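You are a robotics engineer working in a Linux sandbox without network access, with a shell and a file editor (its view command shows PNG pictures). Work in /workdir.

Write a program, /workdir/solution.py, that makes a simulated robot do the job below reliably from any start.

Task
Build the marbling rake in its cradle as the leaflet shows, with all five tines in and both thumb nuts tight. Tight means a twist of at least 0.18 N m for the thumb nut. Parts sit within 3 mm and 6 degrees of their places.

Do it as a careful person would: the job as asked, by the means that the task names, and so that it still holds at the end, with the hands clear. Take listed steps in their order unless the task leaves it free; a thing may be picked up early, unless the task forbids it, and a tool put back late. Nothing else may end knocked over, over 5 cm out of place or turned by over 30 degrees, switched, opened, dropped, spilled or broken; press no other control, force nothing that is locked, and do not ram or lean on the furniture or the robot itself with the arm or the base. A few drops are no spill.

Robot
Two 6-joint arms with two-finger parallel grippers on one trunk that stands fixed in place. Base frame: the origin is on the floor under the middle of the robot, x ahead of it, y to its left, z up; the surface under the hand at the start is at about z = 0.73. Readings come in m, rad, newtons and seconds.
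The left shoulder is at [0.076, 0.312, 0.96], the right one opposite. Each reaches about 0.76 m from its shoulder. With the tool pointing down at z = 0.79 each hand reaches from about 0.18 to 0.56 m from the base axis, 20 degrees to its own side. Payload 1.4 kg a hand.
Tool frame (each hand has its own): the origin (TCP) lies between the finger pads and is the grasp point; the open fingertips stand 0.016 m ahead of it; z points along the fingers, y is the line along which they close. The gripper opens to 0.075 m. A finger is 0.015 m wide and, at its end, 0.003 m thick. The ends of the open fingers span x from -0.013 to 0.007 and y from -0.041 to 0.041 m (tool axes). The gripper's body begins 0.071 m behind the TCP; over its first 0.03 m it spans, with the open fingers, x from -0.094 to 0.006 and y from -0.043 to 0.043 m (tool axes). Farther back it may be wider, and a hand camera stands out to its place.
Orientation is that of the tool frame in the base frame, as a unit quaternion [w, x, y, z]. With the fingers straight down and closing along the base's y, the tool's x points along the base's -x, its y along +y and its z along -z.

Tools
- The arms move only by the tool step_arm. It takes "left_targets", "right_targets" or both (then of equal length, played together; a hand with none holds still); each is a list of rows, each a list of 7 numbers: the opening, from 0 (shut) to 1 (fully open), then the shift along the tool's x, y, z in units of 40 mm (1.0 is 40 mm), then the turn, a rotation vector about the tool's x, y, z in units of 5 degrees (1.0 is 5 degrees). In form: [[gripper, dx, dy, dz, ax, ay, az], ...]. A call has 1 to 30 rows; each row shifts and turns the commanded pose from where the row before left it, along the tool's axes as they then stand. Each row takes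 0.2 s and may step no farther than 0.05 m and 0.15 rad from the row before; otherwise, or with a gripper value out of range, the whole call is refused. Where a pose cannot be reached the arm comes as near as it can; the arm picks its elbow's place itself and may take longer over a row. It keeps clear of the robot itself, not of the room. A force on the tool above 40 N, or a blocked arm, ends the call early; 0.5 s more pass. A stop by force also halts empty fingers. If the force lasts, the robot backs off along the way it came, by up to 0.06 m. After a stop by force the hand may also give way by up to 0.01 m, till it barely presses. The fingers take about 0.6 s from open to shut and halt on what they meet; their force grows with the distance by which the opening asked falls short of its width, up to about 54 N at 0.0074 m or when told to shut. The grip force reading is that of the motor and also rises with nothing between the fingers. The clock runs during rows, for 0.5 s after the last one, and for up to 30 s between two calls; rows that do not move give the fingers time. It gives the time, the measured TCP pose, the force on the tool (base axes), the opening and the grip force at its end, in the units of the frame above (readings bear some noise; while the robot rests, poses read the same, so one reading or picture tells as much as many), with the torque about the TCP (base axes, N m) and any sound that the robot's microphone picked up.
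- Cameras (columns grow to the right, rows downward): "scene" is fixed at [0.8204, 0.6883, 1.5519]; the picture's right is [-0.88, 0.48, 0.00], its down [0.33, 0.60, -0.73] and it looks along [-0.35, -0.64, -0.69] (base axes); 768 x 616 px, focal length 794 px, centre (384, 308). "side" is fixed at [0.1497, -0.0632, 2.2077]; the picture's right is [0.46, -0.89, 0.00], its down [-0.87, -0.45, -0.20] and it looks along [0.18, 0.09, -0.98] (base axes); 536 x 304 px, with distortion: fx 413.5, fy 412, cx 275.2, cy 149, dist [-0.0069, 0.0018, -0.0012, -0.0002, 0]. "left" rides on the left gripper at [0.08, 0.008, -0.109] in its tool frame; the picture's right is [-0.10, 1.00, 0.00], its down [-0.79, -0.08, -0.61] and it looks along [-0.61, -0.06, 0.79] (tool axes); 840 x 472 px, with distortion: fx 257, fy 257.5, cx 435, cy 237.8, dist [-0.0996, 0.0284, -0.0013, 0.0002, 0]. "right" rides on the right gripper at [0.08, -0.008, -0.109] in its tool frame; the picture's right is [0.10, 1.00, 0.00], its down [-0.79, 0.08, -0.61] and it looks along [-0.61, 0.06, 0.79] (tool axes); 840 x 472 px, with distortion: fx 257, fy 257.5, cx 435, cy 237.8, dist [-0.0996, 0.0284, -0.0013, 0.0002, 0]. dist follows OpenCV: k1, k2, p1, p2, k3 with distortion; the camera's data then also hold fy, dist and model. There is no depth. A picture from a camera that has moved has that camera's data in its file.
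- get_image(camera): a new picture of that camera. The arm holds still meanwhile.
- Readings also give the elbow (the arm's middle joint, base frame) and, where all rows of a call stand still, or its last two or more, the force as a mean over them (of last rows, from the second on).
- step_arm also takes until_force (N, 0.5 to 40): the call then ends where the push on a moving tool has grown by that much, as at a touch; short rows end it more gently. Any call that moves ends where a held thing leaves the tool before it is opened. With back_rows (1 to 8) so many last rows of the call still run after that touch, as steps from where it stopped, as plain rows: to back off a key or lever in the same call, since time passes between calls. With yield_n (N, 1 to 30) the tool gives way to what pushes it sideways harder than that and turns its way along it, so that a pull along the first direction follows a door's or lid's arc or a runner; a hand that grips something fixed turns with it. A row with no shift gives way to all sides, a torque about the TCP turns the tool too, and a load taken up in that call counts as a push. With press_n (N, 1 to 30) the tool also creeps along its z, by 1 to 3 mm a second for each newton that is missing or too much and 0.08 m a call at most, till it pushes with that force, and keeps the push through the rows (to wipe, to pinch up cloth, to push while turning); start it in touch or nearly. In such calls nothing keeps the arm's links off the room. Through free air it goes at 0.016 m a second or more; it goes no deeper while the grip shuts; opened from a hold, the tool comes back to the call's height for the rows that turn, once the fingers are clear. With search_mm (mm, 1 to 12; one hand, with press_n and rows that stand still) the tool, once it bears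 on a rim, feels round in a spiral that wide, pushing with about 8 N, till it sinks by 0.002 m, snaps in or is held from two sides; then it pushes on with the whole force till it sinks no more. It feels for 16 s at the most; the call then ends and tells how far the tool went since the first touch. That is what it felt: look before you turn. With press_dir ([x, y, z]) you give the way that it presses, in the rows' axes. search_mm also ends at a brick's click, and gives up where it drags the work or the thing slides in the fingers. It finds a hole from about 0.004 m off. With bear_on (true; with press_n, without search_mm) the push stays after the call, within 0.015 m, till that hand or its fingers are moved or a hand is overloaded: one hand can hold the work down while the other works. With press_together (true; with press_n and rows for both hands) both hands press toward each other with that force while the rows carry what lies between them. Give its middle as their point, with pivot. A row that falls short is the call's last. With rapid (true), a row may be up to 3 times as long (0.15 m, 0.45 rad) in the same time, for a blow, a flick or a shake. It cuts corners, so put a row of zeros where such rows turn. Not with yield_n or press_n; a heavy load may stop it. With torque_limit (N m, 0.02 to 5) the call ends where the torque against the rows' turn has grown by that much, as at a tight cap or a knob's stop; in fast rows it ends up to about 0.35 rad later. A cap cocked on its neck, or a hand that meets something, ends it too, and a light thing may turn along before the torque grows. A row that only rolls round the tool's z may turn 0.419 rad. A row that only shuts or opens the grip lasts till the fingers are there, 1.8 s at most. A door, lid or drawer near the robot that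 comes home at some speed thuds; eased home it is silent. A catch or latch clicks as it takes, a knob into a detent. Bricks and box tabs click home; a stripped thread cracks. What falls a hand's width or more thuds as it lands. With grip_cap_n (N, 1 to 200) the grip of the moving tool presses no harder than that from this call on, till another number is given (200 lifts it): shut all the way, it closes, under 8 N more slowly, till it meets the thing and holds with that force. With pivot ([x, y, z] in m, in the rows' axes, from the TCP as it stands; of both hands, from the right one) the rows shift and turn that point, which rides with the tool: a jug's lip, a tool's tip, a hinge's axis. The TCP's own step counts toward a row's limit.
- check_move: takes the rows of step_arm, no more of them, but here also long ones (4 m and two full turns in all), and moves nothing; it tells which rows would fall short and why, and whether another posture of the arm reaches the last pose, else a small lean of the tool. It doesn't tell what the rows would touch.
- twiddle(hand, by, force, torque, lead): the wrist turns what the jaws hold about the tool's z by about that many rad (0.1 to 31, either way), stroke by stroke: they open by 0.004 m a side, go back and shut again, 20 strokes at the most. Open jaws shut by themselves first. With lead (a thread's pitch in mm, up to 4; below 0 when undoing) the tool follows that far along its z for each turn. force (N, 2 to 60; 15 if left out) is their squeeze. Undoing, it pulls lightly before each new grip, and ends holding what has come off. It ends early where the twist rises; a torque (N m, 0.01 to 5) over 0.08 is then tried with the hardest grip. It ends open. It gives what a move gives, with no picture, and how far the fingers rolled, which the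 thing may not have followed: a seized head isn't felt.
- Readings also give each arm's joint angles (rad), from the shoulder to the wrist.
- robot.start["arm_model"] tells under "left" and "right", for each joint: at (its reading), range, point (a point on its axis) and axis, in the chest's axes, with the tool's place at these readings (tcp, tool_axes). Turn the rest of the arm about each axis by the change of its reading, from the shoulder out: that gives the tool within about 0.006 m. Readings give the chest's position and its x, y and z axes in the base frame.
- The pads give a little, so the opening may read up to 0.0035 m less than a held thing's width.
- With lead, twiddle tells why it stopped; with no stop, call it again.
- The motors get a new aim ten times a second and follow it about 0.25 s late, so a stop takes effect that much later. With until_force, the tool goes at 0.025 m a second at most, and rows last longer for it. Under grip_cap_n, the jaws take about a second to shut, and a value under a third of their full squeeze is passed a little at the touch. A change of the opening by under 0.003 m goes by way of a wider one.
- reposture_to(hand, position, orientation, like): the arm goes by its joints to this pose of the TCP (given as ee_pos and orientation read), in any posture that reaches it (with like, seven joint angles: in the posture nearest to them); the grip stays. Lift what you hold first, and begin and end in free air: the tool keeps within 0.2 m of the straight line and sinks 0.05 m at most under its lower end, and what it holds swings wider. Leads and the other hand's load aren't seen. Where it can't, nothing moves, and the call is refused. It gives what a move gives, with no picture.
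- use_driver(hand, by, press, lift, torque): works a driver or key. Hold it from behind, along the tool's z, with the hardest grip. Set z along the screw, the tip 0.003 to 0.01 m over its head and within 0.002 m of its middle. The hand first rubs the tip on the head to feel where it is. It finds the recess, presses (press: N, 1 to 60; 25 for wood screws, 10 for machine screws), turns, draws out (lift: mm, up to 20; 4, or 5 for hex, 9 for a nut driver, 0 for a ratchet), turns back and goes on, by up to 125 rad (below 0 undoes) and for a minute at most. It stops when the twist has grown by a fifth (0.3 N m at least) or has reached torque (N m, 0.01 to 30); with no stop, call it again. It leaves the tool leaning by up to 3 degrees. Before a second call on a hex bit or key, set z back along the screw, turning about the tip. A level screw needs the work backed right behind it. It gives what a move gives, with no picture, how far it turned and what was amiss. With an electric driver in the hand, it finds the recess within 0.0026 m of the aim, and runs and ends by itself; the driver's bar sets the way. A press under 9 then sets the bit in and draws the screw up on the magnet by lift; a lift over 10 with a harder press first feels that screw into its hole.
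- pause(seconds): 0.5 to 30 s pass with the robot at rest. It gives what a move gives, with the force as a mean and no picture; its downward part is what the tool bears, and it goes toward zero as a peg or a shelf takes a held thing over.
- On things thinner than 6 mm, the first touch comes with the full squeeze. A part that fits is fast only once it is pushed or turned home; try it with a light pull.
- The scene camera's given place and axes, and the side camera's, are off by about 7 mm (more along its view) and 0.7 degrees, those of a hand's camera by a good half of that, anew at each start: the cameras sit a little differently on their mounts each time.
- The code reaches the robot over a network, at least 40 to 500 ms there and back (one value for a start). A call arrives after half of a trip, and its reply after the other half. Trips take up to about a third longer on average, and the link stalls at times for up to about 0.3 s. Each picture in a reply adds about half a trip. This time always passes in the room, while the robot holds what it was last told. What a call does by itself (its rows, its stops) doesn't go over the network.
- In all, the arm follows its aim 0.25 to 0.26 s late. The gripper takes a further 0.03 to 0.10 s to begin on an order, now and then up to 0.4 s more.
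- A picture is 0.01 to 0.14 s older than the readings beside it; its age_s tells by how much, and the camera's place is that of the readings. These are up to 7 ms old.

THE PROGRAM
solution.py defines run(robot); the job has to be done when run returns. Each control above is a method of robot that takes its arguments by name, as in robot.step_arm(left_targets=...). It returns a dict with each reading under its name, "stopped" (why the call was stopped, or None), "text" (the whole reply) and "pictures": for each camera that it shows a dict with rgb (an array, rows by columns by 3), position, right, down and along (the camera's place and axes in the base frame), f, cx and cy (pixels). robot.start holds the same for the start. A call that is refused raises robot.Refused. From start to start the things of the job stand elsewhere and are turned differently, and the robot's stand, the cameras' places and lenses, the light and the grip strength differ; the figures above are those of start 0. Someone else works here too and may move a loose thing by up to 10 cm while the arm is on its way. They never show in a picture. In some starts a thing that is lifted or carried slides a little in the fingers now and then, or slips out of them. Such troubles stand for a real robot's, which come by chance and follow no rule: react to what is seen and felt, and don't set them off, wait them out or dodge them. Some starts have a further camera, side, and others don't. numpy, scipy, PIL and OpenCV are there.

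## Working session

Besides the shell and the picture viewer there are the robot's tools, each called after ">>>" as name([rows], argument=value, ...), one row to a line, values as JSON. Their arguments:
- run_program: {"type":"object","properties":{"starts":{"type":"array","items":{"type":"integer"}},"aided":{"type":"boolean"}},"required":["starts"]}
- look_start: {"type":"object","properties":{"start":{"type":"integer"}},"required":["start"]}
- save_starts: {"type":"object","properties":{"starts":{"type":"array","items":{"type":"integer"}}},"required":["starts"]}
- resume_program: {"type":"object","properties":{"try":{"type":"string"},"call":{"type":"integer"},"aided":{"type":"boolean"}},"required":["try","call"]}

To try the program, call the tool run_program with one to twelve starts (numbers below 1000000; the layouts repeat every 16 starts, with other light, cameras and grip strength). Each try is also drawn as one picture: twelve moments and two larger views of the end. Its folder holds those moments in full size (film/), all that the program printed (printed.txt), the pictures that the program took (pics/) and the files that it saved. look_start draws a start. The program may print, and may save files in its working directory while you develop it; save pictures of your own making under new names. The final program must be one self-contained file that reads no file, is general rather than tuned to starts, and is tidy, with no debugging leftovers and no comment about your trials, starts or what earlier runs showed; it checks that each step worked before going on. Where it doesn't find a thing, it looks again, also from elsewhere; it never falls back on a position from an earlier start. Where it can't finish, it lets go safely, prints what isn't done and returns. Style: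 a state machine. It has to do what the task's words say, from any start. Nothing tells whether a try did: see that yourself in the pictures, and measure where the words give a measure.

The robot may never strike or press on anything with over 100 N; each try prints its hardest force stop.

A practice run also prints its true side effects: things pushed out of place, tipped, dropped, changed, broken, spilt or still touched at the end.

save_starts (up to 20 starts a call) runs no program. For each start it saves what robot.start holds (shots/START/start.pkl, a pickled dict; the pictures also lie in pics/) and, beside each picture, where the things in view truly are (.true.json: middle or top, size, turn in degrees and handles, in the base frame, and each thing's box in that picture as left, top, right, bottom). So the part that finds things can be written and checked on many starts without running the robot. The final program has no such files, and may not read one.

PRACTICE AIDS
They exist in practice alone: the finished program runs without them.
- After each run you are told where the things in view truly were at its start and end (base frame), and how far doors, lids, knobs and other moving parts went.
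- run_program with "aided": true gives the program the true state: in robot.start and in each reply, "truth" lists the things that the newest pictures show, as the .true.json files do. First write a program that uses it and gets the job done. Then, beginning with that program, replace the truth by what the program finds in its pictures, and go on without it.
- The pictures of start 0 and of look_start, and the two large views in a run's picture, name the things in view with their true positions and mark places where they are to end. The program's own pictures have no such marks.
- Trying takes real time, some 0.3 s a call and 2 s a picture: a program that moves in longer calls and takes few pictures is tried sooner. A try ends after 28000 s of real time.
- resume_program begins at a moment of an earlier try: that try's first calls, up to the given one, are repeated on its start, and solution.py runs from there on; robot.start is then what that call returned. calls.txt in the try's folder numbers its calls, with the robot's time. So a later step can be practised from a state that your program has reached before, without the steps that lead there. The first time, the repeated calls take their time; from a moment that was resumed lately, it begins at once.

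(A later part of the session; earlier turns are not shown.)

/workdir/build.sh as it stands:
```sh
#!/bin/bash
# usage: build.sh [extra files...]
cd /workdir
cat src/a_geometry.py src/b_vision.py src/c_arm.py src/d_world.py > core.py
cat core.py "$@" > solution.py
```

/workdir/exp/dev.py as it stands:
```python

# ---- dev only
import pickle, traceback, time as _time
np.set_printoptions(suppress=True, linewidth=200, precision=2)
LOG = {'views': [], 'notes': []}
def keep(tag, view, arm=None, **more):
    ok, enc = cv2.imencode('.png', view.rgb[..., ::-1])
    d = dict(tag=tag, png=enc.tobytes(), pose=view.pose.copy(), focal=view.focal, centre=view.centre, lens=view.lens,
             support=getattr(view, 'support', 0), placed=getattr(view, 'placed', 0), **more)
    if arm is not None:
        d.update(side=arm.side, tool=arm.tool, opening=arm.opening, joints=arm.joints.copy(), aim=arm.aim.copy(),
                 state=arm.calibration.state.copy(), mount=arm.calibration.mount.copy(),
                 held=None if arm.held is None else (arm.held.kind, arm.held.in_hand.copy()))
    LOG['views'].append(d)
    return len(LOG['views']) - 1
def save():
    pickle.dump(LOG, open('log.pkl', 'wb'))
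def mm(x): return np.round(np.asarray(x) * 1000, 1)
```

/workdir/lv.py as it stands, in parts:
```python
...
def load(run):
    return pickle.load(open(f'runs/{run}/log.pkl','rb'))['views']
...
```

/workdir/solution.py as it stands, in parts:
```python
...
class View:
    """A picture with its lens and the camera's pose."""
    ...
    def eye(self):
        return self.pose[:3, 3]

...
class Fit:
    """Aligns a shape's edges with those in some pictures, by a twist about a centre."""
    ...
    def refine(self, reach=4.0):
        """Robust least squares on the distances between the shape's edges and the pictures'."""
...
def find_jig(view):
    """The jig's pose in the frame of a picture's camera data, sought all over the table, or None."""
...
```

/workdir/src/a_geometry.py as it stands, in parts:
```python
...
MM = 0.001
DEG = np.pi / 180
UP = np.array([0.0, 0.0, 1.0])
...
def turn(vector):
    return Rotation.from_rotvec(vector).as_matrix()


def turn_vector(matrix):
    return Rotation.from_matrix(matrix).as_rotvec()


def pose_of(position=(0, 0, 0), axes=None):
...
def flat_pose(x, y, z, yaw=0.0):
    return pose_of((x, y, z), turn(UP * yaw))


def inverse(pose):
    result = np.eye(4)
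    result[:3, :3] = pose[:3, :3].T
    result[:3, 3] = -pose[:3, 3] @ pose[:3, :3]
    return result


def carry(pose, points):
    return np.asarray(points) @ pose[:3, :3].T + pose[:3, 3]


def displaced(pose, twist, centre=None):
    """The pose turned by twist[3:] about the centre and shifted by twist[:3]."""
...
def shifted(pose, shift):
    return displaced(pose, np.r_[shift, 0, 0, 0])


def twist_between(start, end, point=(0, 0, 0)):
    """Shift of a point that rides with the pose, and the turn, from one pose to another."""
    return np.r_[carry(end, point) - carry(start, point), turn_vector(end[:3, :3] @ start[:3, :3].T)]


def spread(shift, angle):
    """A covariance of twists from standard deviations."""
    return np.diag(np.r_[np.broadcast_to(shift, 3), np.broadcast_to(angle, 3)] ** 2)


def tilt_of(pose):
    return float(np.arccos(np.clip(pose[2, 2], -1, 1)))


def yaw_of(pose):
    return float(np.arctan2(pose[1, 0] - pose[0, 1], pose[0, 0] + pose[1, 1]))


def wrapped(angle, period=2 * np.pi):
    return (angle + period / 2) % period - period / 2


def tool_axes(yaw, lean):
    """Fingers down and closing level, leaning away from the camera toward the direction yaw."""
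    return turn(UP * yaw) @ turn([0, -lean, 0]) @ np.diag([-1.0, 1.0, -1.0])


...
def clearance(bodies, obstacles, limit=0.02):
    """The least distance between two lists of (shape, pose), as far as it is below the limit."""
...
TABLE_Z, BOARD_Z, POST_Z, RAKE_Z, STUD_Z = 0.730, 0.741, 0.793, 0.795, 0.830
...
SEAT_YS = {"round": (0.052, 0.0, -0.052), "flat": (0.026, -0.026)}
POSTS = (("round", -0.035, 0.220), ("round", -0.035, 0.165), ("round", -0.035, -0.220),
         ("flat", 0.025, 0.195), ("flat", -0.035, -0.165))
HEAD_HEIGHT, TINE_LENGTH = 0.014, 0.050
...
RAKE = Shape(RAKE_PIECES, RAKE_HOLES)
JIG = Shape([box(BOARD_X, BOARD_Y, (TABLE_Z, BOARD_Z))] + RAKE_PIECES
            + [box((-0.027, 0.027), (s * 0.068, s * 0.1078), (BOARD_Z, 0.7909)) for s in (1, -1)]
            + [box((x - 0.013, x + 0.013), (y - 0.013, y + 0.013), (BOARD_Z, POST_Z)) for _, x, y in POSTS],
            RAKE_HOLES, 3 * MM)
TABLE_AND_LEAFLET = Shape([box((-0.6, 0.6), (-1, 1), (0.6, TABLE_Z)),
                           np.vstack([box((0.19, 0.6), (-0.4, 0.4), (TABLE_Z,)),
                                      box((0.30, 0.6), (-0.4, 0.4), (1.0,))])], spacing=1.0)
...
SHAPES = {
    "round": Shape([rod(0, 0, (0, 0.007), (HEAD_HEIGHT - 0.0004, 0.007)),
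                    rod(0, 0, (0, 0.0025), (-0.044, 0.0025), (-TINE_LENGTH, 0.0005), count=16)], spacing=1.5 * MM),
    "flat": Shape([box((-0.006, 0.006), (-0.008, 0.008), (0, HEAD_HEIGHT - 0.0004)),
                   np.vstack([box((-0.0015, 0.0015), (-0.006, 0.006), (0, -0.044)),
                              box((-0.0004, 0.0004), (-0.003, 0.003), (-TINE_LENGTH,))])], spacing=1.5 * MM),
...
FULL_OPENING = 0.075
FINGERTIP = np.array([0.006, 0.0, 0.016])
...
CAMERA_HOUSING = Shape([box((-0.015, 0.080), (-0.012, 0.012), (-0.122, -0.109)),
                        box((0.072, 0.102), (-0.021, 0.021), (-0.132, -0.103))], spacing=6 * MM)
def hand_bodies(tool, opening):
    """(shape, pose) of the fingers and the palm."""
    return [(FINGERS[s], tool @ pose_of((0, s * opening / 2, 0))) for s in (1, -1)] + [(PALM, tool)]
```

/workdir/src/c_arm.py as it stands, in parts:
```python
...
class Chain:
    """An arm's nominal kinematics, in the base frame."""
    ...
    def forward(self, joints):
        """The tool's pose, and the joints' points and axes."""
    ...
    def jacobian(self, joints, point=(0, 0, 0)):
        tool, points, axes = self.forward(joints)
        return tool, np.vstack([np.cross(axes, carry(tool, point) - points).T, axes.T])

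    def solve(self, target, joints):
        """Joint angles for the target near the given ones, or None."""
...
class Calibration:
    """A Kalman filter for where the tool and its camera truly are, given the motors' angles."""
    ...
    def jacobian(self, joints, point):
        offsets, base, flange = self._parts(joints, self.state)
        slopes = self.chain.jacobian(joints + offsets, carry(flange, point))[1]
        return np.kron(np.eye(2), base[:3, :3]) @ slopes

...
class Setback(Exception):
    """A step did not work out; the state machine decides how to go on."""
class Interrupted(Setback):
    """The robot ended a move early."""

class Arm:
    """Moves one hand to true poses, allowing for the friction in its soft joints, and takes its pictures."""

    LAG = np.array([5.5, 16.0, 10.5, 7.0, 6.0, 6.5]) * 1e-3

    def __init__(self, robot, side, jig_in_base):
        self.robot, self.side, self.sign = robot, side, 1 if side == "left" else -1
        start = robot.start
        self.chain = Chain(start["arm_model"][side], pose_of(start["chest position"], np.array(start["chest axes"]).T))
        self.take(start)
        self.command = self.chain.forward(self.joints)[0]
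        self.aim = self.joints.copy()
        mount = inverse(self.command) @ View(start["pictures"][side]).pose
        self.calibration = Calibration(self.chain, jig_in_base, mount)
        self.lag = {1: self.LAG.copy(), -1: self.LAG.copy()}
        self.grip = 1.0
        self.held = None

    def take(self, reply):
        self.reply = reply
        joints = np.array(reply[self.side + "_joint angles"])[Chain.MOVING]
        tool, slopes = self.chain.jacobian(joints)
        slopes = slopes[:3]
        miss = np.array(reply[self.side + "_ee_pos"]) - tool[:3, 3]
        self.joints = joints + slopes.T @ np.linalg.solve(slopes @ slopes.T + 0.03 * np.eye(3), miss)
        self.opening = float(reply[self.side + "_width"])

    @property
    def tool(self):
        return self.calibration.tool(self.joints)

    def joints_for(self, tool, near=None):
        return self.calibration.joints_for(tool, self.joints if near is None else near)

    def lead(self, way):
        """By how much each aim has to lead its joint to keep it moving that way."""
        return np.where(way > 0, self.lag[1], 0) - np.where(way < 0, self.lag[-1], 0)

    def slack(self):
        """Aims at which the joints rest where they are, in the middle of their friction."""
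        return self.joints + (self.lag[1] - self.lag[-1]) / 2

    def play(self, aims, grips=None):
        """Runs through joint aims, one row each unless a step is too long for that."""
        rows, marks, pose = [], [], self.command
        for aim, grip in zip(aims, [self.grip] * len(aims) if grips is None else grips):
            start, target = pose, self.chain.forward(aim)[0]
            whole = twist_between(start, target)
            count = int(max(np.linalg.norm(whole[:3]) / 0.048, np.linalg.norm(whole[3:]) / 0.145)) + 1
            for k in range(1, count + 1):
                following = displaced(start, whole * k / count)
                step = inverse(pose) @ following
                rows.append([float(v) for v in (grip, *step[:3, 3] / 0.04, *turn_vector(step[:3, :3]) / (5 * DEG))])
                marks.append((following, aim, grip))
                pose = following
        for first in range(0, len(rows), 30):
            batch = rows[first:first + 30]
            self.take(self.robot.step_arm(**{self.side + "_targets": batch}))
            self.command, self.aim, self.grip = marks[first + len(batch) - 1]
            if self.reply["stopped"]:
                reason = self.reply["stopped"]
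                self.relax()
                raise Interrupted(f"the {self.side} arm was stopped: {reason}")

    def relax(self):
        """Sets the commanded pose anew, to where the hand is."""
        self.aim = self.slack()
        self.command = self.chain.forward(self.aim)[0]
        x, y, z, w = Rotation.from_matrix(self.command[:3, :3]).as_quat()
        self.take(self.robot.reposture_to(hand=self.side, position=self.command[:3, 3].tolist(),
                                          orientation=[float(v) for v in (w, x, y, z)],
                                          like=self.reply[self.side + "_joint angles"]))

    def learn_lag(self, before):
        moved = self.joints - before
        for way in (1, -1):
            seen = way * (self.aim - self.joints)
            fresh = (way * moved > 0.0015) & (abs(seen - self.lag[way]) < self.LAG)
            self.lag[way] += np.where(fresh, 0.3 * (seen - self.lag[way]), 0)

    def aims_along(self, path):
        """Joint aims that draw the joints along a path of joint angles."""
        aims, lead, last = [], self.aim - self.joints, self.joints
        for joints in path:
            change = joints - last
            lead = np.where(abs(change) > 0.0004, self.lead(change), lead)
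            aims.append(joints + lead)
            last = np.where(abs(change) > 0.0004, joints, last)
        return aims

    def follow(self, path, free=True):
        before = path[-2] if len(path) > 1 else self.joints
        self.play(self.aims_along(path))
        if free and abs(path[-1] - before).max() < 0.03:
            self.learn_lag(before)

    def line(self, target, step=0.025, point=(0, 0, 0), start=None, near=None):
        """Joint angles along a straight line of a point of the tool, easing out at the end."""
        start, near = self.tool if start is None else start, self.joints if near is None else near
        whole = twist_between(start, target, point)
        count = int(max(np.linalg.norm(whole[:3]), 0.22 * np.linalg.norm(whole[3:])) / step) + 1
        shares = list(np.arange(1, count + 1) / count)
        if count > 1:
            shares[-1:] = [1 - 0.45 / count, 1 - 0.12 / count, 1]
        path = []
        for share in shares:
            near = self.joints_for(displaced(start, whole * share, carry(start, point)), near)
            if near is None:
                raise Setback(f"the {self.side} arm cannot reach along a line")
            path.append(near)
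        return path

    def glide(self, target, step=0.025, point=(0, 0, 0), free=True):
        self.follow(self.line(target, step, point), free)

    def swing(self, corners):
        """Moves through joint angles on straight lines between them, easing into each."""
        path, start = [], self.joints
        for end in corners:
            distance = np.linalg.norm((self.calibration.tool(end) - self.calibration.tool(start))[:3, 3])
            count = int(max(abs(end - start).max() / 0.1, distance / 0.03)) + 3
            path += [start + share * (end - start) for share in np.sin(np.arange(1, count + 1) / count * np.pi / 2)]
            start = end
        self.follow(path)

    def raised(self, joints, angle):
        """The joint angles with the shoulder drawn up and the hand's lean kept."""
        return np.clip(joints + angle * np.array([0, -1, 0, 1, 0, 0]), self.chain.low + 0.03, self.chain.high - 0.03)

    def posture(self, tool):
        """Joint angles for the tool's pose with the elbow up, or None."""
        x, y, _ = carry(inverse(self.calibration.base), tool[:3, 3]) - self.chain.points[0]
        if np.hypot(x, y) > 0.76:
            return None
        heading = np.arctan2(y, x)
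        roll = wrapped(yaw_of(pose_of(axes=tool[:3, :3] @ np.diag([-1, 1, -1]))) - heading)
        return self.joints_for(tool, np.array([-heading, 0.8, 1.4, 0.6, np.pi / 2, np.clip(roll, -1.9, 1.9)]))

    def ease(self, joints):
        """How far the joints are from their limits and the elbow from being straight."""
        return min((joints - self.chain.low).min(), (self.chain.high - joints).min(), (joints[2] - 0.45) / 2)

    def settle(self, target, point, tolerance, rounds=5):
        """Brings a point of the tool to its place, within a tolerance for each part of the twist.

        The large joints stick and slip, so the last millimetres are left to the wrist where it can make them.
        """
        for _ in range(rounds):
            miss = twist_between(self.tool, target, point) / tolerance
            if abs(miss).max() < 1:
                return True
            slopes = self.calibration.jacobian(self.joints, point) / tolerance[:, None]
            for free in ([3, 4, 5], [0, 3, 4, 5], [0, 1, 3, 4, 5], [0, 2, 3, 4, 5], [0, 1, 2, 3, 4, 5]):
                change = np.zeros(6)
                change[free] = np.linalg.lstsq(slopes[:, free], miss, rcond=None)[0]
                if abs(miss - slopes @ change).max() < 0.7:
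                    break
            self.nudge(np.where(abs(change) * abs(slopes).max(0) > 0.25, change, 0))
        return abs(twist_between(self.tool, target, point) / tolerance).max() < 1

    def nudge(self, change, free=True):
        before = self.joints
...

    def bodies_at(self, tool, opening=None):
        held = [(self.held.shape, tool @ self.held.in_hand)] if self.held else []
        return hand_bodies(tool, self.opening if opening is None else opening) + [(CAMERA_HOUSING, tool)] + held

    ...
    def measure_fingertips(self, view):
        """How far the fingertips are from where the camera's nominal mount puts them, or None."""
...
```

```bash
cd /workdir && python3 - <<'E'
s=open('src/c_arm.py').read()
a=s.index("class Arm:");b=s.index("    def bodies_at(")
s=s[:a]+'''class Arm:
    """Moves one hand to true poses, allowing for the friction in its soft joints, and takes its pictures."""

    FRICTION = np.array([6.2, 15.0, 5.0, 4.0, 4.5, 5.5]) * 1e-3
    BACKLASH = 0.0028

    def __init__(self, robot, side, jig_in_base):
        self.robot, self.side, self.sign = robot, side, 1 if side == "left" else -1
        start = robot.start
        self.chain = Chain(start["arm_model"][side], pose_of(start["chest position"], np.array(start["chest axes"]).T))
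        self.joints = np.array(start[side + "_joint angles"])[Chain.MOVING]
        self.take(start)
        self.aim, self.bias = self.joints.copy(), np.zeros(6)
        self.command = self.chain.forward(self.aim)[0]
        mount = inverse(self.command) @ View(start["pictures"][side]).pose
        self.calibration = Calibration(self.chain, jig_in_base, mount)
        self.grip = 1.0
        self.held = None

    def take(self, reply, aims=()):
        """Reads the joints from a reply; the first link trails its motor by the backlash."""
        self.reply = reply
        joints = np.array(reply[self.side + "_joint angles"])[Chain.MOVING]
        tool, slopes = self.chain.jacobian(joints)
        slopes = slopes[:3]
        miss = np.array(reply[self.side + "_ee_pos"]) - tool[:3, 3]
        joints += slopes.T @ np.linalg.solve(slopes @ slopes.T + 0.03 * np.eye(3), miss)
        link = self.joints[0]
        for aim in aims:
            link = np.clip(link, aim[0] - 2 * self.FRICTION[0], aim[0] + 2 * self.FRICTION[0])
        joints[0] = np.clip(link, joints[0] - self.BACKLASH, joints[0] + self.BACKLASH)
        self.joints = joints
        self.opening = float(reply[self.side + "_width"])

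    @property
    def tool(self):
        return self.calibration.tool(self.joints)

    def joints_for(self, tool, near=None):
        return self.calibration.joints_for(tool, self.joints if near is None else near)

    def posture(self, tool):
        """Joint angles for the tool's pose with the elbow up, or None."""
        x, y, _ = carry(inverse(self.calibration.base), tool[:3, 3]) - self.chain.points[0]
        if np.hypot(x, y) > 0.76:
            return None
        heading = np.arctan2(y, x)
        roll = np.clip(wrapped(heading_of(tool) - heading), -1.9, 1.9)
        return self.joints_for(tool, np.array([-heading, 0.8, 1.4, 0.6, np.pi / 2, roll]))

    def ease(self, joints):
        """How far the joints are from their limits and the elbow from being straight."""
        return min((joints - self.chain.low).min(), (self.chain.high - joints).min(), (joints[2] - 0.42) / 2)

    def raised(self, joints, angle):
        """The joint angles with the shoulder drawn up and the hand's lean kept."""
        return np.clip(joints + angle * np.array([0, -1, 0, 1, 0, 0]), self.chain.low + 0.03, self.chain.high - 0.03)

    def play(self, aims, grips=None, **options):
        """Runs through joint aims, one row each unless a step is too long for that."""
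        rows, marks, pose = [], [], self.command
        for aim, grip in zip(aims, [self.grip] * len(aims) if grips is None else grips):
            start, target = pose, self.chain.forward(aim)[0]
            whole = twist_between(start, target)
            count = int(max(np.linalg.norm(whole[:3]) / 0.048, np.linalg.norm(whole[3:]) / 0.145)) + 1
            for k in range(1, count + 1):
                following = displaced(start, whole * k / count)
                step = inverse(pose) @ following
                rows.append([float(v) for v in (grip, *step[:3, 3] / 0.04, *turn_vector(step[:3, :3]) / (5 * DEG))])
                marks.append((following, aim, grip))
                pose = following
        for first in range(0, len(rows), 30):
            reply = self.robot.step_arm(**{self.side + "_targets": rows[first:first + 30]}, **options)
            self.take(reply, [aim for _, aim, _ in marks[first:first + 30]])
            self.command, self.aim, self.grip = marks[first:first + 30][-1]
            if reply["stopped"]:
                self.relax()
                raise Interrupted(f"the {self.side} arm was stopped: {reply['stopped']}")

    def relax(self):
        """Sets the commanded pose anew, to where the hand is."""
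        self.aim = self.joints + self.bias
        self.command = self.chain.forward(self.aim)[0]
        x, y, z, w = Rotation.from_matrix(self.command[:3, :3]).as_quat()
        self.take(self.robot.reposture_to(hand=self.side, position=self.command[:3, 3].tolist(),
                                          orientation=[float(v) for v in (w, x, y, z)],
                                          like=self.reply[self.side + "_joint angles"]))

    def aims_along(self, path):
        """Joint aims that draw the joints along a path of joint angles, against their friction."""
        aims, ways, last = [], np.zeros(6), self.joints
        for joints in path:
            moving = abs(joints - last) > 0.0005
            ways, last = np.where(moving, np.sign(joints - last), ways), np.where(moving, joints, last)
            aims.append(joints + self.bias + ways * self.FRICTION)
        return aims

    def follow(self, path, free=True):
        """Follows joint angles; in free air, what is missed at the end corrects later aims."""
        self.play(self.aims_along(path))
        if free:
            self.bias = np.clip(self.bias + np.clip(0.5 * (path[-1] - self.joints), -0.004, 0.004), -0.025, 0.025)

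    def line(self, target, step=0.02, point=(0, 0, 0)):
        """Joint angles along a straight line of a point of the tool, easing out at the end."""
        start, near = self.tool, self.joints
        whole = twist_between(start, target, point)
        count = int(max(np.linalg.norm(whole[:3]), 0.22 * np.linalg.norm(whole[3:])) / step) + 1
        path = []
        for share in [*np.arange(1, count) / count, 1 - 0.45 / count, 1 - 0.1 / count, 1]:
            near = self.joints_for(displaced(start, whole * share, carry(start, point)), near)
            if near is None:
                raise Setback(f"the {self.side} arm cannot reach along a line")
            path.append(near)
        return path

    def glide(self, target, step=0.02, point=(0, 0, 0), free=True):
        self.follow(self.line(target, step, point), free)

    def swing(self, corners):
        """Moves through joint angles on straight lines between them, easing into each."""
        path, start = [], self.joints
        for end in corners:
            distance = np.linalg.norm((self.calibration.tool(end) - self.calibration.tool(start))[:3, 3])
            count = int(max(abs(end - start).max() / 0.1, distance / 0.03)) + 3
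            path += [start + share * (end - start) for share in np.sin(np.arange(1, count + 1) / count * np.pi / 2)]
            start = end
        self.follow(path)

    def misses(self, target, point, tolerance):
        return abs(twist_between(self.tool, target, point) / tolerance).max() > 1

    def settle(self, target, point, tolerance, rounds=4):
        """Brings a point of the tool to its place, within a tolerance for each part of the twist.

        The large joints stick and slip, so the last millimetres are left to the wrist where it can make them.
        """
        for _ in range(rounds):
            if not self.misses(target, point, tolerance):
                return
            miss = twist_between(self.tool, target, point) / tolerance
            slopes = self.calibration.jacobian(self.joints, point) / tolerance[:, None]
            for free in ([3, 4, 5], [0, 3, 4, 5], [0, 2, 3, 4, 5], [0, 1, 2, 3, 4, 5]):
                change = np.zeros(6)
                change[free] = np.linalg.lstsq(slopes[:, free], miss, rcond=None)[0]
                if abs(miss - slopes @ change).max() < 0.6:
                    break
            change[abs(change) * abs(slopes).max(0) < 0.25] = 0
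            self.follow([self.joints + 0.6 * change, self.joints + change])

    def set_grip(self, opening, **options):
        self.play([self.joints + self.bias] * 2, [float(np.clip(opening / FULL_OPENING, 0, 1))] * 2, **options)

'''+s[b:]
open('src/c_arm.py','w').write(s)
s=open('src/a_geometry.py').read()
s=s.replace('''def tool_axes(yaw, lean):''','''def heading_of(tool):
    """The direction in which the tool leans, or would lean: square to the line along which it closes."""
    return float(np.arctan2(-tool[0, 1], tool[1, 1]))


def tool_axes(yaw, lean):''')
s=s.replace('''def tilt_of(pose):''','''def spread_in(pose, shift, angle):
    """A covariance of twists from standard deviations along a pose's own axes."""
    axes = np.kron(np.eye(2), pose[:3, :3])
    return axes @ spread(shift, angle) @ axes.T


def tilt_of(pose):''')
open('src/a_geometry.py','w').write(s)
E
cat > src/d_world.py <<'E'
# ---------------------------------------------------------------- the workplace

class Part:
    """A tine, the handle bar or a nut: where it is, and how it lies in the hand while it is held."""

    def __init__(self, kind, pose=None):
        self.kind, self.shape, self.pose = kind, SHAPES[kind], pose
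        self.in_hand = None


def grip_pose(point, yaw, lean):
    """The tool's pose that puts the fingers' lowest corner at the point's height and their pads around it."""
    axes = tool_axes(yaw, lean)
    behind = np.interp(lean, (0, 30 * DEG), (5 * MM, 1.5 * MM))
    return pose_of(point - axes @ FINGERTIP - turn(UP * yaw) @ [behind, 0, 0], axes)


def limits(level, height, angle):
    """Tolerances for the parts of a twist."""
    return np.r_[level, level, height, np.broadcast_to(angle, 3)]


class Workplace:
    """What is known of the things on the table, and how the arms get about between them."""

    def __init__(self, robot):
        self.robot = robot
        self.parts = [Part(kind, flat_pose(x, y, POST_Z)) for kind, x, y in POSTS]
        self.rake = np.eye(4)
        self.fixed_views, jigs = [], []
        for name in ("scene", "side"):
            if name in robot.start["pictures"]:
                view = View(robot.start["pictures"][name])
                jig = find_jig(view)
                if jig is not None:
                    jigs.append(np.r_[carry(jig, (0, 0, 0.77))[:2], yaw_of(jig)])
                    view.pose = inverse(jig) @ view.pose
                    self.fixed_views.append(view)
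        x, y, yaw = np.mean(jigs, axis=0)
        self.arms = [Arm(robot, side, flat_pose(x, y, 0, yaw)) for side in ("left", "right")]

    def things(self, *ignored):
        return [(part.shape, part.pose) for part in self.parts
                if part.pose is not None and part.in_hand is None and part not in ignored]

    def obstacles(self, *ignored):
        return [(JIG, np.eye(4)), (TABLE_AND_LEAFLET, np.eye(4))] + self.things(*ignored)

    def other(self, arm):
        return self.arms[arm is self.arms[0]]

    def look(self, arm):
        """A hand's picture, placed against the jig; it also tells how the rake head and a held part lie."""
        view = arm.look(self.things(), self.other(arm).bodies())
        if arm.held:
            self.measure_held(arm, view)
        if view.placed and np.linalg.norm(view.eye - (0, 0, RAKE_Z)) < 0.25:
            hiding = self.things() + ([(arm.held.shape, arm.held.pose)] if arm.held else [])
            fit = Fit(RAKE, np.eye(4), [view], spread((MM, MM, 0.1 * MM), (0.001, 0.001, 0.005)), (0, 0, RAKE_Z), hiding)
            if fit.refine(3).support > 0.6 and fit.count > 60:
                self.rake = fit.pose
        return view

    def measure_held(self, arm, view):
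        """Checks how a part lies between the fingers, and seeks it more widely if it seems to have slid."""
        part, tool = arm.held, arm.tool
        start, pinch, others = tool @ part.in_hand, carry(tool, (0, 0, 0.012)), self.obstacles()[:1] + self.things()
        still = Fit(part.shape, start, [view], spread_in(tool, 0.4 * MM, 0.008), pinch, others).refine(3)
        slid = Fit(part.shape, start, [view], spread_in(tool, (3 * MM, 0.6 * MM, 3 * MM), (0.015, 0.1, 0.015)), pinch, others)
        slid.solve(max(0.8, still.support), 3, (4, 3, 3, 2, 2, 1.5))
        fit = slid if slid.support > max(0.55, still.support + 0.13) else still
        part.pose, part.in_hand, part.support = fit.pose, inverse(tool) @ fit.pose, fit.support
        part.slid = fit is slid

    def comfort(self, arm, tools, opening, *ignored):
        """How well an arm can take the poses, from 1 (with room to spare) down to 0 or less (not at all)."""
        score = 1.0
        for tool in tools[::-1]:
            joints = arm.posture(tool)
            score = min(score, -1.0 if joints is None else arm.ease(joints) / 0.25)
            if score <= 0:
                return score
        bodies, obstacles = hand_bodies(tools[0], opening), self.obstacles(*ignored)
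        return min(score, clearance(bodies[:2], obstacles, 2.8 * MM) / (1.4 * MM) - 1,
                   clearance(bodies[2:] + [(CAMERA_HOUSING, tools[0])], obstacles, 0.016) / 0.012 - 1 / 3)

    def travel(self, arm, tool, room=0.012):
        """Goes to the pose through free air, raising the arm on the way as far as needed."""
        joints = arm.posture(tool)
        if joints is None:
            raise Setback(f"the {arm.side} arm cannot reach there")
        obstacles = self.obstacles() + self.other(arm).bodies()

        def gap(here):
            return clearance(arm.bodies_at(arm.calibration.tool(here)), obstacles, room)

        ends = [(end, gap(end)) for end in (arm.joints, joints)]
        routes = []
        for lift in (0, 0.07, 0.14, 0.24, 0.36, 0.5):
            corners = [arm.joints, *(arm.raised(end, lift) for end, _ in ends if lift), joints]
            way = np.vstack([np.linspace(a, b, int(abs(b - a).max() / 0.025) + 2) for a, b in zip(corners, corners[1:])])
            routes.append((min(gap(here) - min(room, *(free - MM + 0.1 * abs(here - end).max() for end, free in ends))
                               for here in way), corners))
            if routes[-1][0] >= 0:
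                break
        spare, corners = max(routes, key=lambda route: route[0])
        if spare < -room / 2:
            raise Setback(f"the {arm.side} arm finds no free way")
        arm.swing(corners[1:])

    def align(self, arm, goal, point, tolerance, looks=3):
        """Looks and corrects by turns, till a point of the tool is at its goal; the goal may shift with what is seen."""
        for _ in range(looks):
            self.look(arm)
            if not arm.misses(goal(), point, tolerance):
                return
            arm.settle(goal(), point, tolerance)

    def park(self, arm):
        self.travel(arm, pose_of((-0.2, arm.sign * 0.3, 0.97), tool_axes(0, 0.2)))

    def calibrate(self, arm):
        """Takes pictures from several postures, which place the arm against the jig and its camera on the hand."""
        views, tips, s = [], [], arm.sign
        for place, yaw, lean in (((-0.19, 0.24, 0.96), 0, 10), ((-0.13, 0.12, 0.91), -30, 20),
                                 ((-0.10, 0.28, 0.90), -50, 5), ((-0.10, 0.10, 0.89), 0, 40)):
            self.travel(arm, pose_of(np.multiply(place, (1, s, 1)), tool_axes(s * yaw * DEG, lean * DEG)))
            views.append(self.look(arm))
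            tips.append(arm.measure_fingertips(views[-1]))
        offset = np.median([tip for tip in tips if tip is not None], axis=0)
        arm.calibration.mount[:3, 3] -= offset
        arm.calibration.state[Calibration.FLANGE] += offset
        self.park(arm)
        return views + [self.look(arm)]

    def pick(self, arm, part, grip, width, spare, rise):
        """Takes a part by a grip given in its own frame, and lifts it."""
        arm.set_grip(width + spare)
        self.travel(arm, shifted(part.pose @ grip, 0.035 * UP))
        self.look(arm)
        arm.glide(shifted(part.pose @ grip, 2 * MM * UP), 0.012)
        self.align(arm, lambda: part.pose @ grip, FINGERTIP, limits(1.2 * MM, 1.2 * MM, 0.025), 2)
        arm.set_grip(0)
        if not -3.5 * MM < arm.opening - width < 1.5 * MM:
            raise Setback(f"the {part.kind} part is not between the fingers")
        self.look(arm)
        arm.held, part.in_hand = part, inverse(arm.tool) @ part.pose
        arm.glide(shifted(arm.tool, rise * UP), 0.01)
        self.look(arm)

    def release(self, arm, opening, rise=0.035):
        part = arm.held
        arm.set_grip(opening)
        if part:
            part.in_hand = arm.held = None
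        arm.glide(shifted(arm.tool, rise * UP), 0.012)

E
cat > src/e_tines.py <<'E'
# ---------------------------------------------------------------- tines

LEANS = np.arange(15, 61, 5) * DEG
TIP = np.array([0.0, 0.0, -TINE_LENGTH])


def head_width(kind, yaw):
    return 0.014 if kind == "round" else 0.012 + 0.004 * abs(np.cos(yaw))


def plan_tine(place, tine, seat):
    """The arm, and the tine's grip and its pose in the seat, that leave the most room."""
    yaws = np.arange(-90, 91, 15 if tine.kind == "round" else 90) * DEG
    plans = []
    for arm, lean in itertools.product(place.arms, LEANS):
        def rating(pose, yaw, spare):
            tool = grip_pose(pose[:3, 3] + 3 * MM * UP, yaw, lean)
            tools = [tool, shifted(tool, 0.064 * UP)]
            return place.comfort(arm, tools, head_width(tine.kind, yaw) + spare, tine) - 0.1 * abs(yaw)

        takes, puts = ([rating(pose, yaw, spare) for yaw in yaws] for pose, spare in ((tine.pose, 0.016), (seat, 0.005)))
        for take, put in itertools.product(range(len(yaws)), repeat=2):
            if tine.kind == "round" or take == put:
                score = min(takes[take], puts[put]) + 0.1 * (takes[take] + puts[put]) - 0.4 * abs(lean - 30 * DEG)
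                plans.append((score, arm, lean, yaws[take], yaws[put]))
    return max(plans, key=lambda plan: plan[0])


def insert_tine(place, arm, y, heading):
    """Feels the held tine's tip into its hole in the rake head and slides it home."""
    tine = arm.held
    ahead = turn(UP * heading) @ [1, 0, 0]

    def goal(height, offset=np.zeros(3)):
        spin = heading - heading_of(inverse(tine.in_hand))
        spin = spin if tine.kind == "round" else np.pi * round(spin / np.pi)
        return shifted(place.rake @ flat_pose(0, y, RAKE_Z + TINE_LENGTH + height, spin), offset) @ inverse(tine.in_hand)

    def tip():
        return carry(inverse(place.rake) @ tine.pose, TIP) - (0, y, RAKE_Z)

    place.travel(arm, goal(0.016))
    place.look(arm)
    for short in (0.6, 1.4, 0.0, 2.2, 0.6, -1.0, 1.4, 0.0):
        offset = -short * MM * ahead
        point = carry(tine.in_hand, TIP)
        arm.glide(goal(4.5 * MM, offset), 0.006, point)
        place.align(arm, lambda: goal(3.5 * MM, offset), point, limits(0.8 * MM, 1.8 * MM, 0.025))
        note('before', tip=carry(arm.tool @ tine.in_hand, TIP) - (0, y, RAKE_Z))
        arm.glide(goal(-7 * MM, offset), 0.003, point, free=False)
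        place.look(arm)
        note('landed', tip=tip())
        if tip()[2] < -1.5 * MM:
            arm.glide(goal(-0.016), 0.004, point, free=False)
            place.look(arm)
            note('deeper', tip=tip())
            if tip()[2] < -8 * MM:
                break
        arm.glide(shifted(arm.tool, (0.010 - tip()[2]) * UP), 0.006, free=False)
        place.look(arm)
    else:
        raise Setback("a tine does not find its hole")
    arm.glide(goal(-TINE_LENGTH - 2 * MM), 0.008, point, free=False)
    place.look(arm)
    note('home', tip=tip())
    place.release(arm, arm.opening + 0.0065)
    tine.pose = place.rake @ flat_pose(0, y, RAKE_Z)

E
cat >> exp/dev.py <<'E'
def note(tag, **kw):
    print('  ', tag, *[f'{k}={mm(v)}' if isinstance(v, np.ndarray) else f'{k}={v}' for k, v in kw.items()])
_look = Workplace.look
def _look2(self, arm):
    before = arm.tool
    h = None if arm.held is None else arm.held.in_hand.copy()
    v = _look(self, arm)
    import sys
    k = keep(sys._getframe(1).f_code.co_name, v, arm, parts=[(p.kind, None if p.pose is None else p.pose.copy()) for p in self.parts])
    extra = '' if arm.held is None else 'held %.2f %s %s' % (arm.held.support, 'SLID' if arm.held.slid else '', mm(twist_between(h, arm.held.in_hand)))
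    print(k, arm.side[0], sys._getframe(1).f_code.co_name, 'c%d' % len(CALLS), '%.2f' % v.support, '' if v.placed else 'UNPLACED', mm(twist_between(before, arm.tool, FINGERTIP)[:3]), extra)
    return v
Workplace.look = _look2
CALLS = []
class Spy:
    def __init__(self, robot):
        self._r = robot; self.start = robot.start; self.Refused = robot.Refused
    def __getattr__(self, name):
        f = getattr(self._r, name)
        def g(**kw):
            r = f(**kw)
            CALLS.append(name)
            if r.get('stopped'): print('   STOP', name, r['stopped'])
            for key in r:
                if 'sound' in key and r[key]: print('   SOUND', r[key])
            if 'truth' in r and r['truth']: self.truth = r['truth']
            return r
        return g
def truth_parts(W, robot):
    T = robot.start['truth']
    posts = [t for t in T if t['name'] == 'round tine']
    ox = posts[0]['centre'][0] + 0.035
    oy = max(t['centre'][1] for t in posts) - 0.22
    for t in T:
        if t['name'] in ('handle bar', 'thumb nut'):
            kind = 'handle' if t['name'] == 'handle bar' else 'nut'
            W.parts.append(Part(kind, flat_pose(t['centre'][0] - ox, t['centre'][1] - oy, t['foot_top_z'][0], (t['yaw'] - 90) * DEG)))
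def run(robot):
    try:
        main(Spy(robot))
    except Exception:
        traceback.print_exc()
    save()
    print(' ' * 2100)
E
cat > exp/e9.py <<'E'

def tines(W):
    for kind in ('round', 'flat'):
        ts = sorted([p for p in W.parts if p.kind == kind], key=lambda p: -p.pose[1, 3])
        for tine, y in zip(ts, SEAT_YS[kind]):
            score, arm, lean, take, put = plan_tine(W, tine, flat_pose(0, y, RAKE_Z))
            print('PLAN', kind, y, round(score, 2), arm.side, round(lean / DEG), round(take / DEG), round(put / DEG))
            o = W.other(arm)
            if o.tool[0, 3] > -0.15: W.park(o)
            W.pick(arm, tine, inverse(tine.pose) @ grip_pose(tine.pose[:3, 3] + 3 * MM * UP, take, lean), head_width(kind, take), 0.016, 0.064)
            insert_tine(W, arm, y, put)
def main(robot):
    W = Workplace(robot)
    truth_parts(W, robot)
    for arm in W.arms: W.calibrate(arm)
    tines(W)
    for arm in W.arms: W.park(arm)
E
./build.sh src/e_tines.py exp/dev.py exp/e9.py
cat > t3.py <<'E'
from solution import *
import pickle,time,json
for i in range(16):
    s=pickle.load(open(f'shots/{i}/start.pkl','rb'))
    s['truth']=json.load(open(f'shots/{i}/pics/000_scene.true.json'))['things']
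    R=type('R',(),{'start':s})
    W=Workplace(R)
    try: truth_parts(W,R)
    except Exception as e: print(e)
    out=[];t=time.time()
    for kind in ('round','flat'):
        ts = sorted([p for p in W.parts if p.kind == kind], key=lambda p: -p.pose[1, 3])
        for tine, y in zip(ts, SEAT_YS[kind]):
            score, arm, lean, take, put = plan_tine(W, tine, flat_pose(0, y, RAKE_Z))
            tine.pose=flat_pose(0,y,RAKE_Z)
            out.append('%5.2f %s %d %3d %3d'%(score,arm.side[0],round(lean/DEG),round(take/DEG),round(put/DEG)))
    print(i,len(W.parts),' | '.join(out),round(time.time()-t))
E
python3 t3.py
```

```text
0 8  0.94 l 45  30   0 |  1.09 l 30 -45 -15 |  0.94 r 45 -30   0 |  1.20 l 30   0   0 |  1.20 r 30   0   0 8
1 8  1.02 l 25   0 -75 |  1.14 l 25   0   0 |  1.02 r 25   0  75 |  1.20 l 30   0   0 |  1.20 r 30   0   0 9
2 8  1.02 l 25   0 -75 |  1.09 l 30 -45 -15 |  1.08 r 30 -45 -45 |  1.20 l 30   0   0 |  1.20 r 30   0   0 6
3 8  0.94 l 45  30   0 |  0.97 l 35 -45 -15 |  0.94 r 45 -30   0 |  1.17 l 35   0   0 |  1.20 r 30   0   0 7
4 8  1.08 l 30 -45  45 |  1.17 l 25   0   0 |  0.95 r 35  45  90 |  1.20 l 30   0   0 |  1.18 r 30   0   0 8
5 8  1.08 r 30  45  45 |  1.17 r 25   0   0 |  1.08 r 30 -45 -45 |  1.13 r 40   0   0 |  1.20 r 30   0   0 8
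6 8  0.94 l 45  30   0 |  0.97 l 35 -45 -15 |  0.94 r 45 -30   0 |  1.17 l 35   0   0 |  1.17 r 35   0   0 6
7 8  0.96 r 35  45  45 |  1.09 r 30  45   0 |  1.08 r 30 -45 -45 |  1.13 l 40   0   0 |  1.20 r 30   0   0 8
8 8  0.94 l 45  30   0 |  1.09 l 30 -45   0 |  0.94 r 45 -30   0 |  1.20 l 30   0   0 |  1.13 r 40   0   0 6
9 8  0.94 l 45  30   0 |  0.97 l 35 -45 -15 |  0.94 r 45 -30   0 |  1.17 l 35   0   0 |  1.17 r 35   0   0 6
10 8  0.96 r 35  45  45 |  1.09 r 30  45   0 |  1.08 r 30 -45 -45 |  1.10 l 45   0   0 |  1.20 r 30   0   0 8
11 8  0.94 l 45  30   0 |  0.97 l 35 -45 -15 |  0.94 r 45 -30   0 |  1.17 l 35   0   0 |  1.17 r 35   0   0 7
12 8  0.94 l 45  30   0 |  1.08 l 30 -45 -30 |  0.94 r 45 -30   0 |  1.20 l 30   0   0 |  1.17 r 35   0   0 7
13 8  0.94 l 45  30   0 |  0.97 r 35  45   0 |  1.08 r 30 -45 -45 |  1.17 l 35   0   0 |  1.20 r 30   0   0 7
14 8  0.94 l 45  30   0 |  1.06 l 30 -45 -30 |  1.08 r 30 -45 -45 |  1.17 l 35   0   0 |  1.20 r 30   0   0 7
15 8  0.94 l 45  30   0 |  0.97 l 35 -45 -15 |  0.94 r 45 -30   0 |  1.17 l 35   0   0 |  1.17 r 35   0   0 7
```

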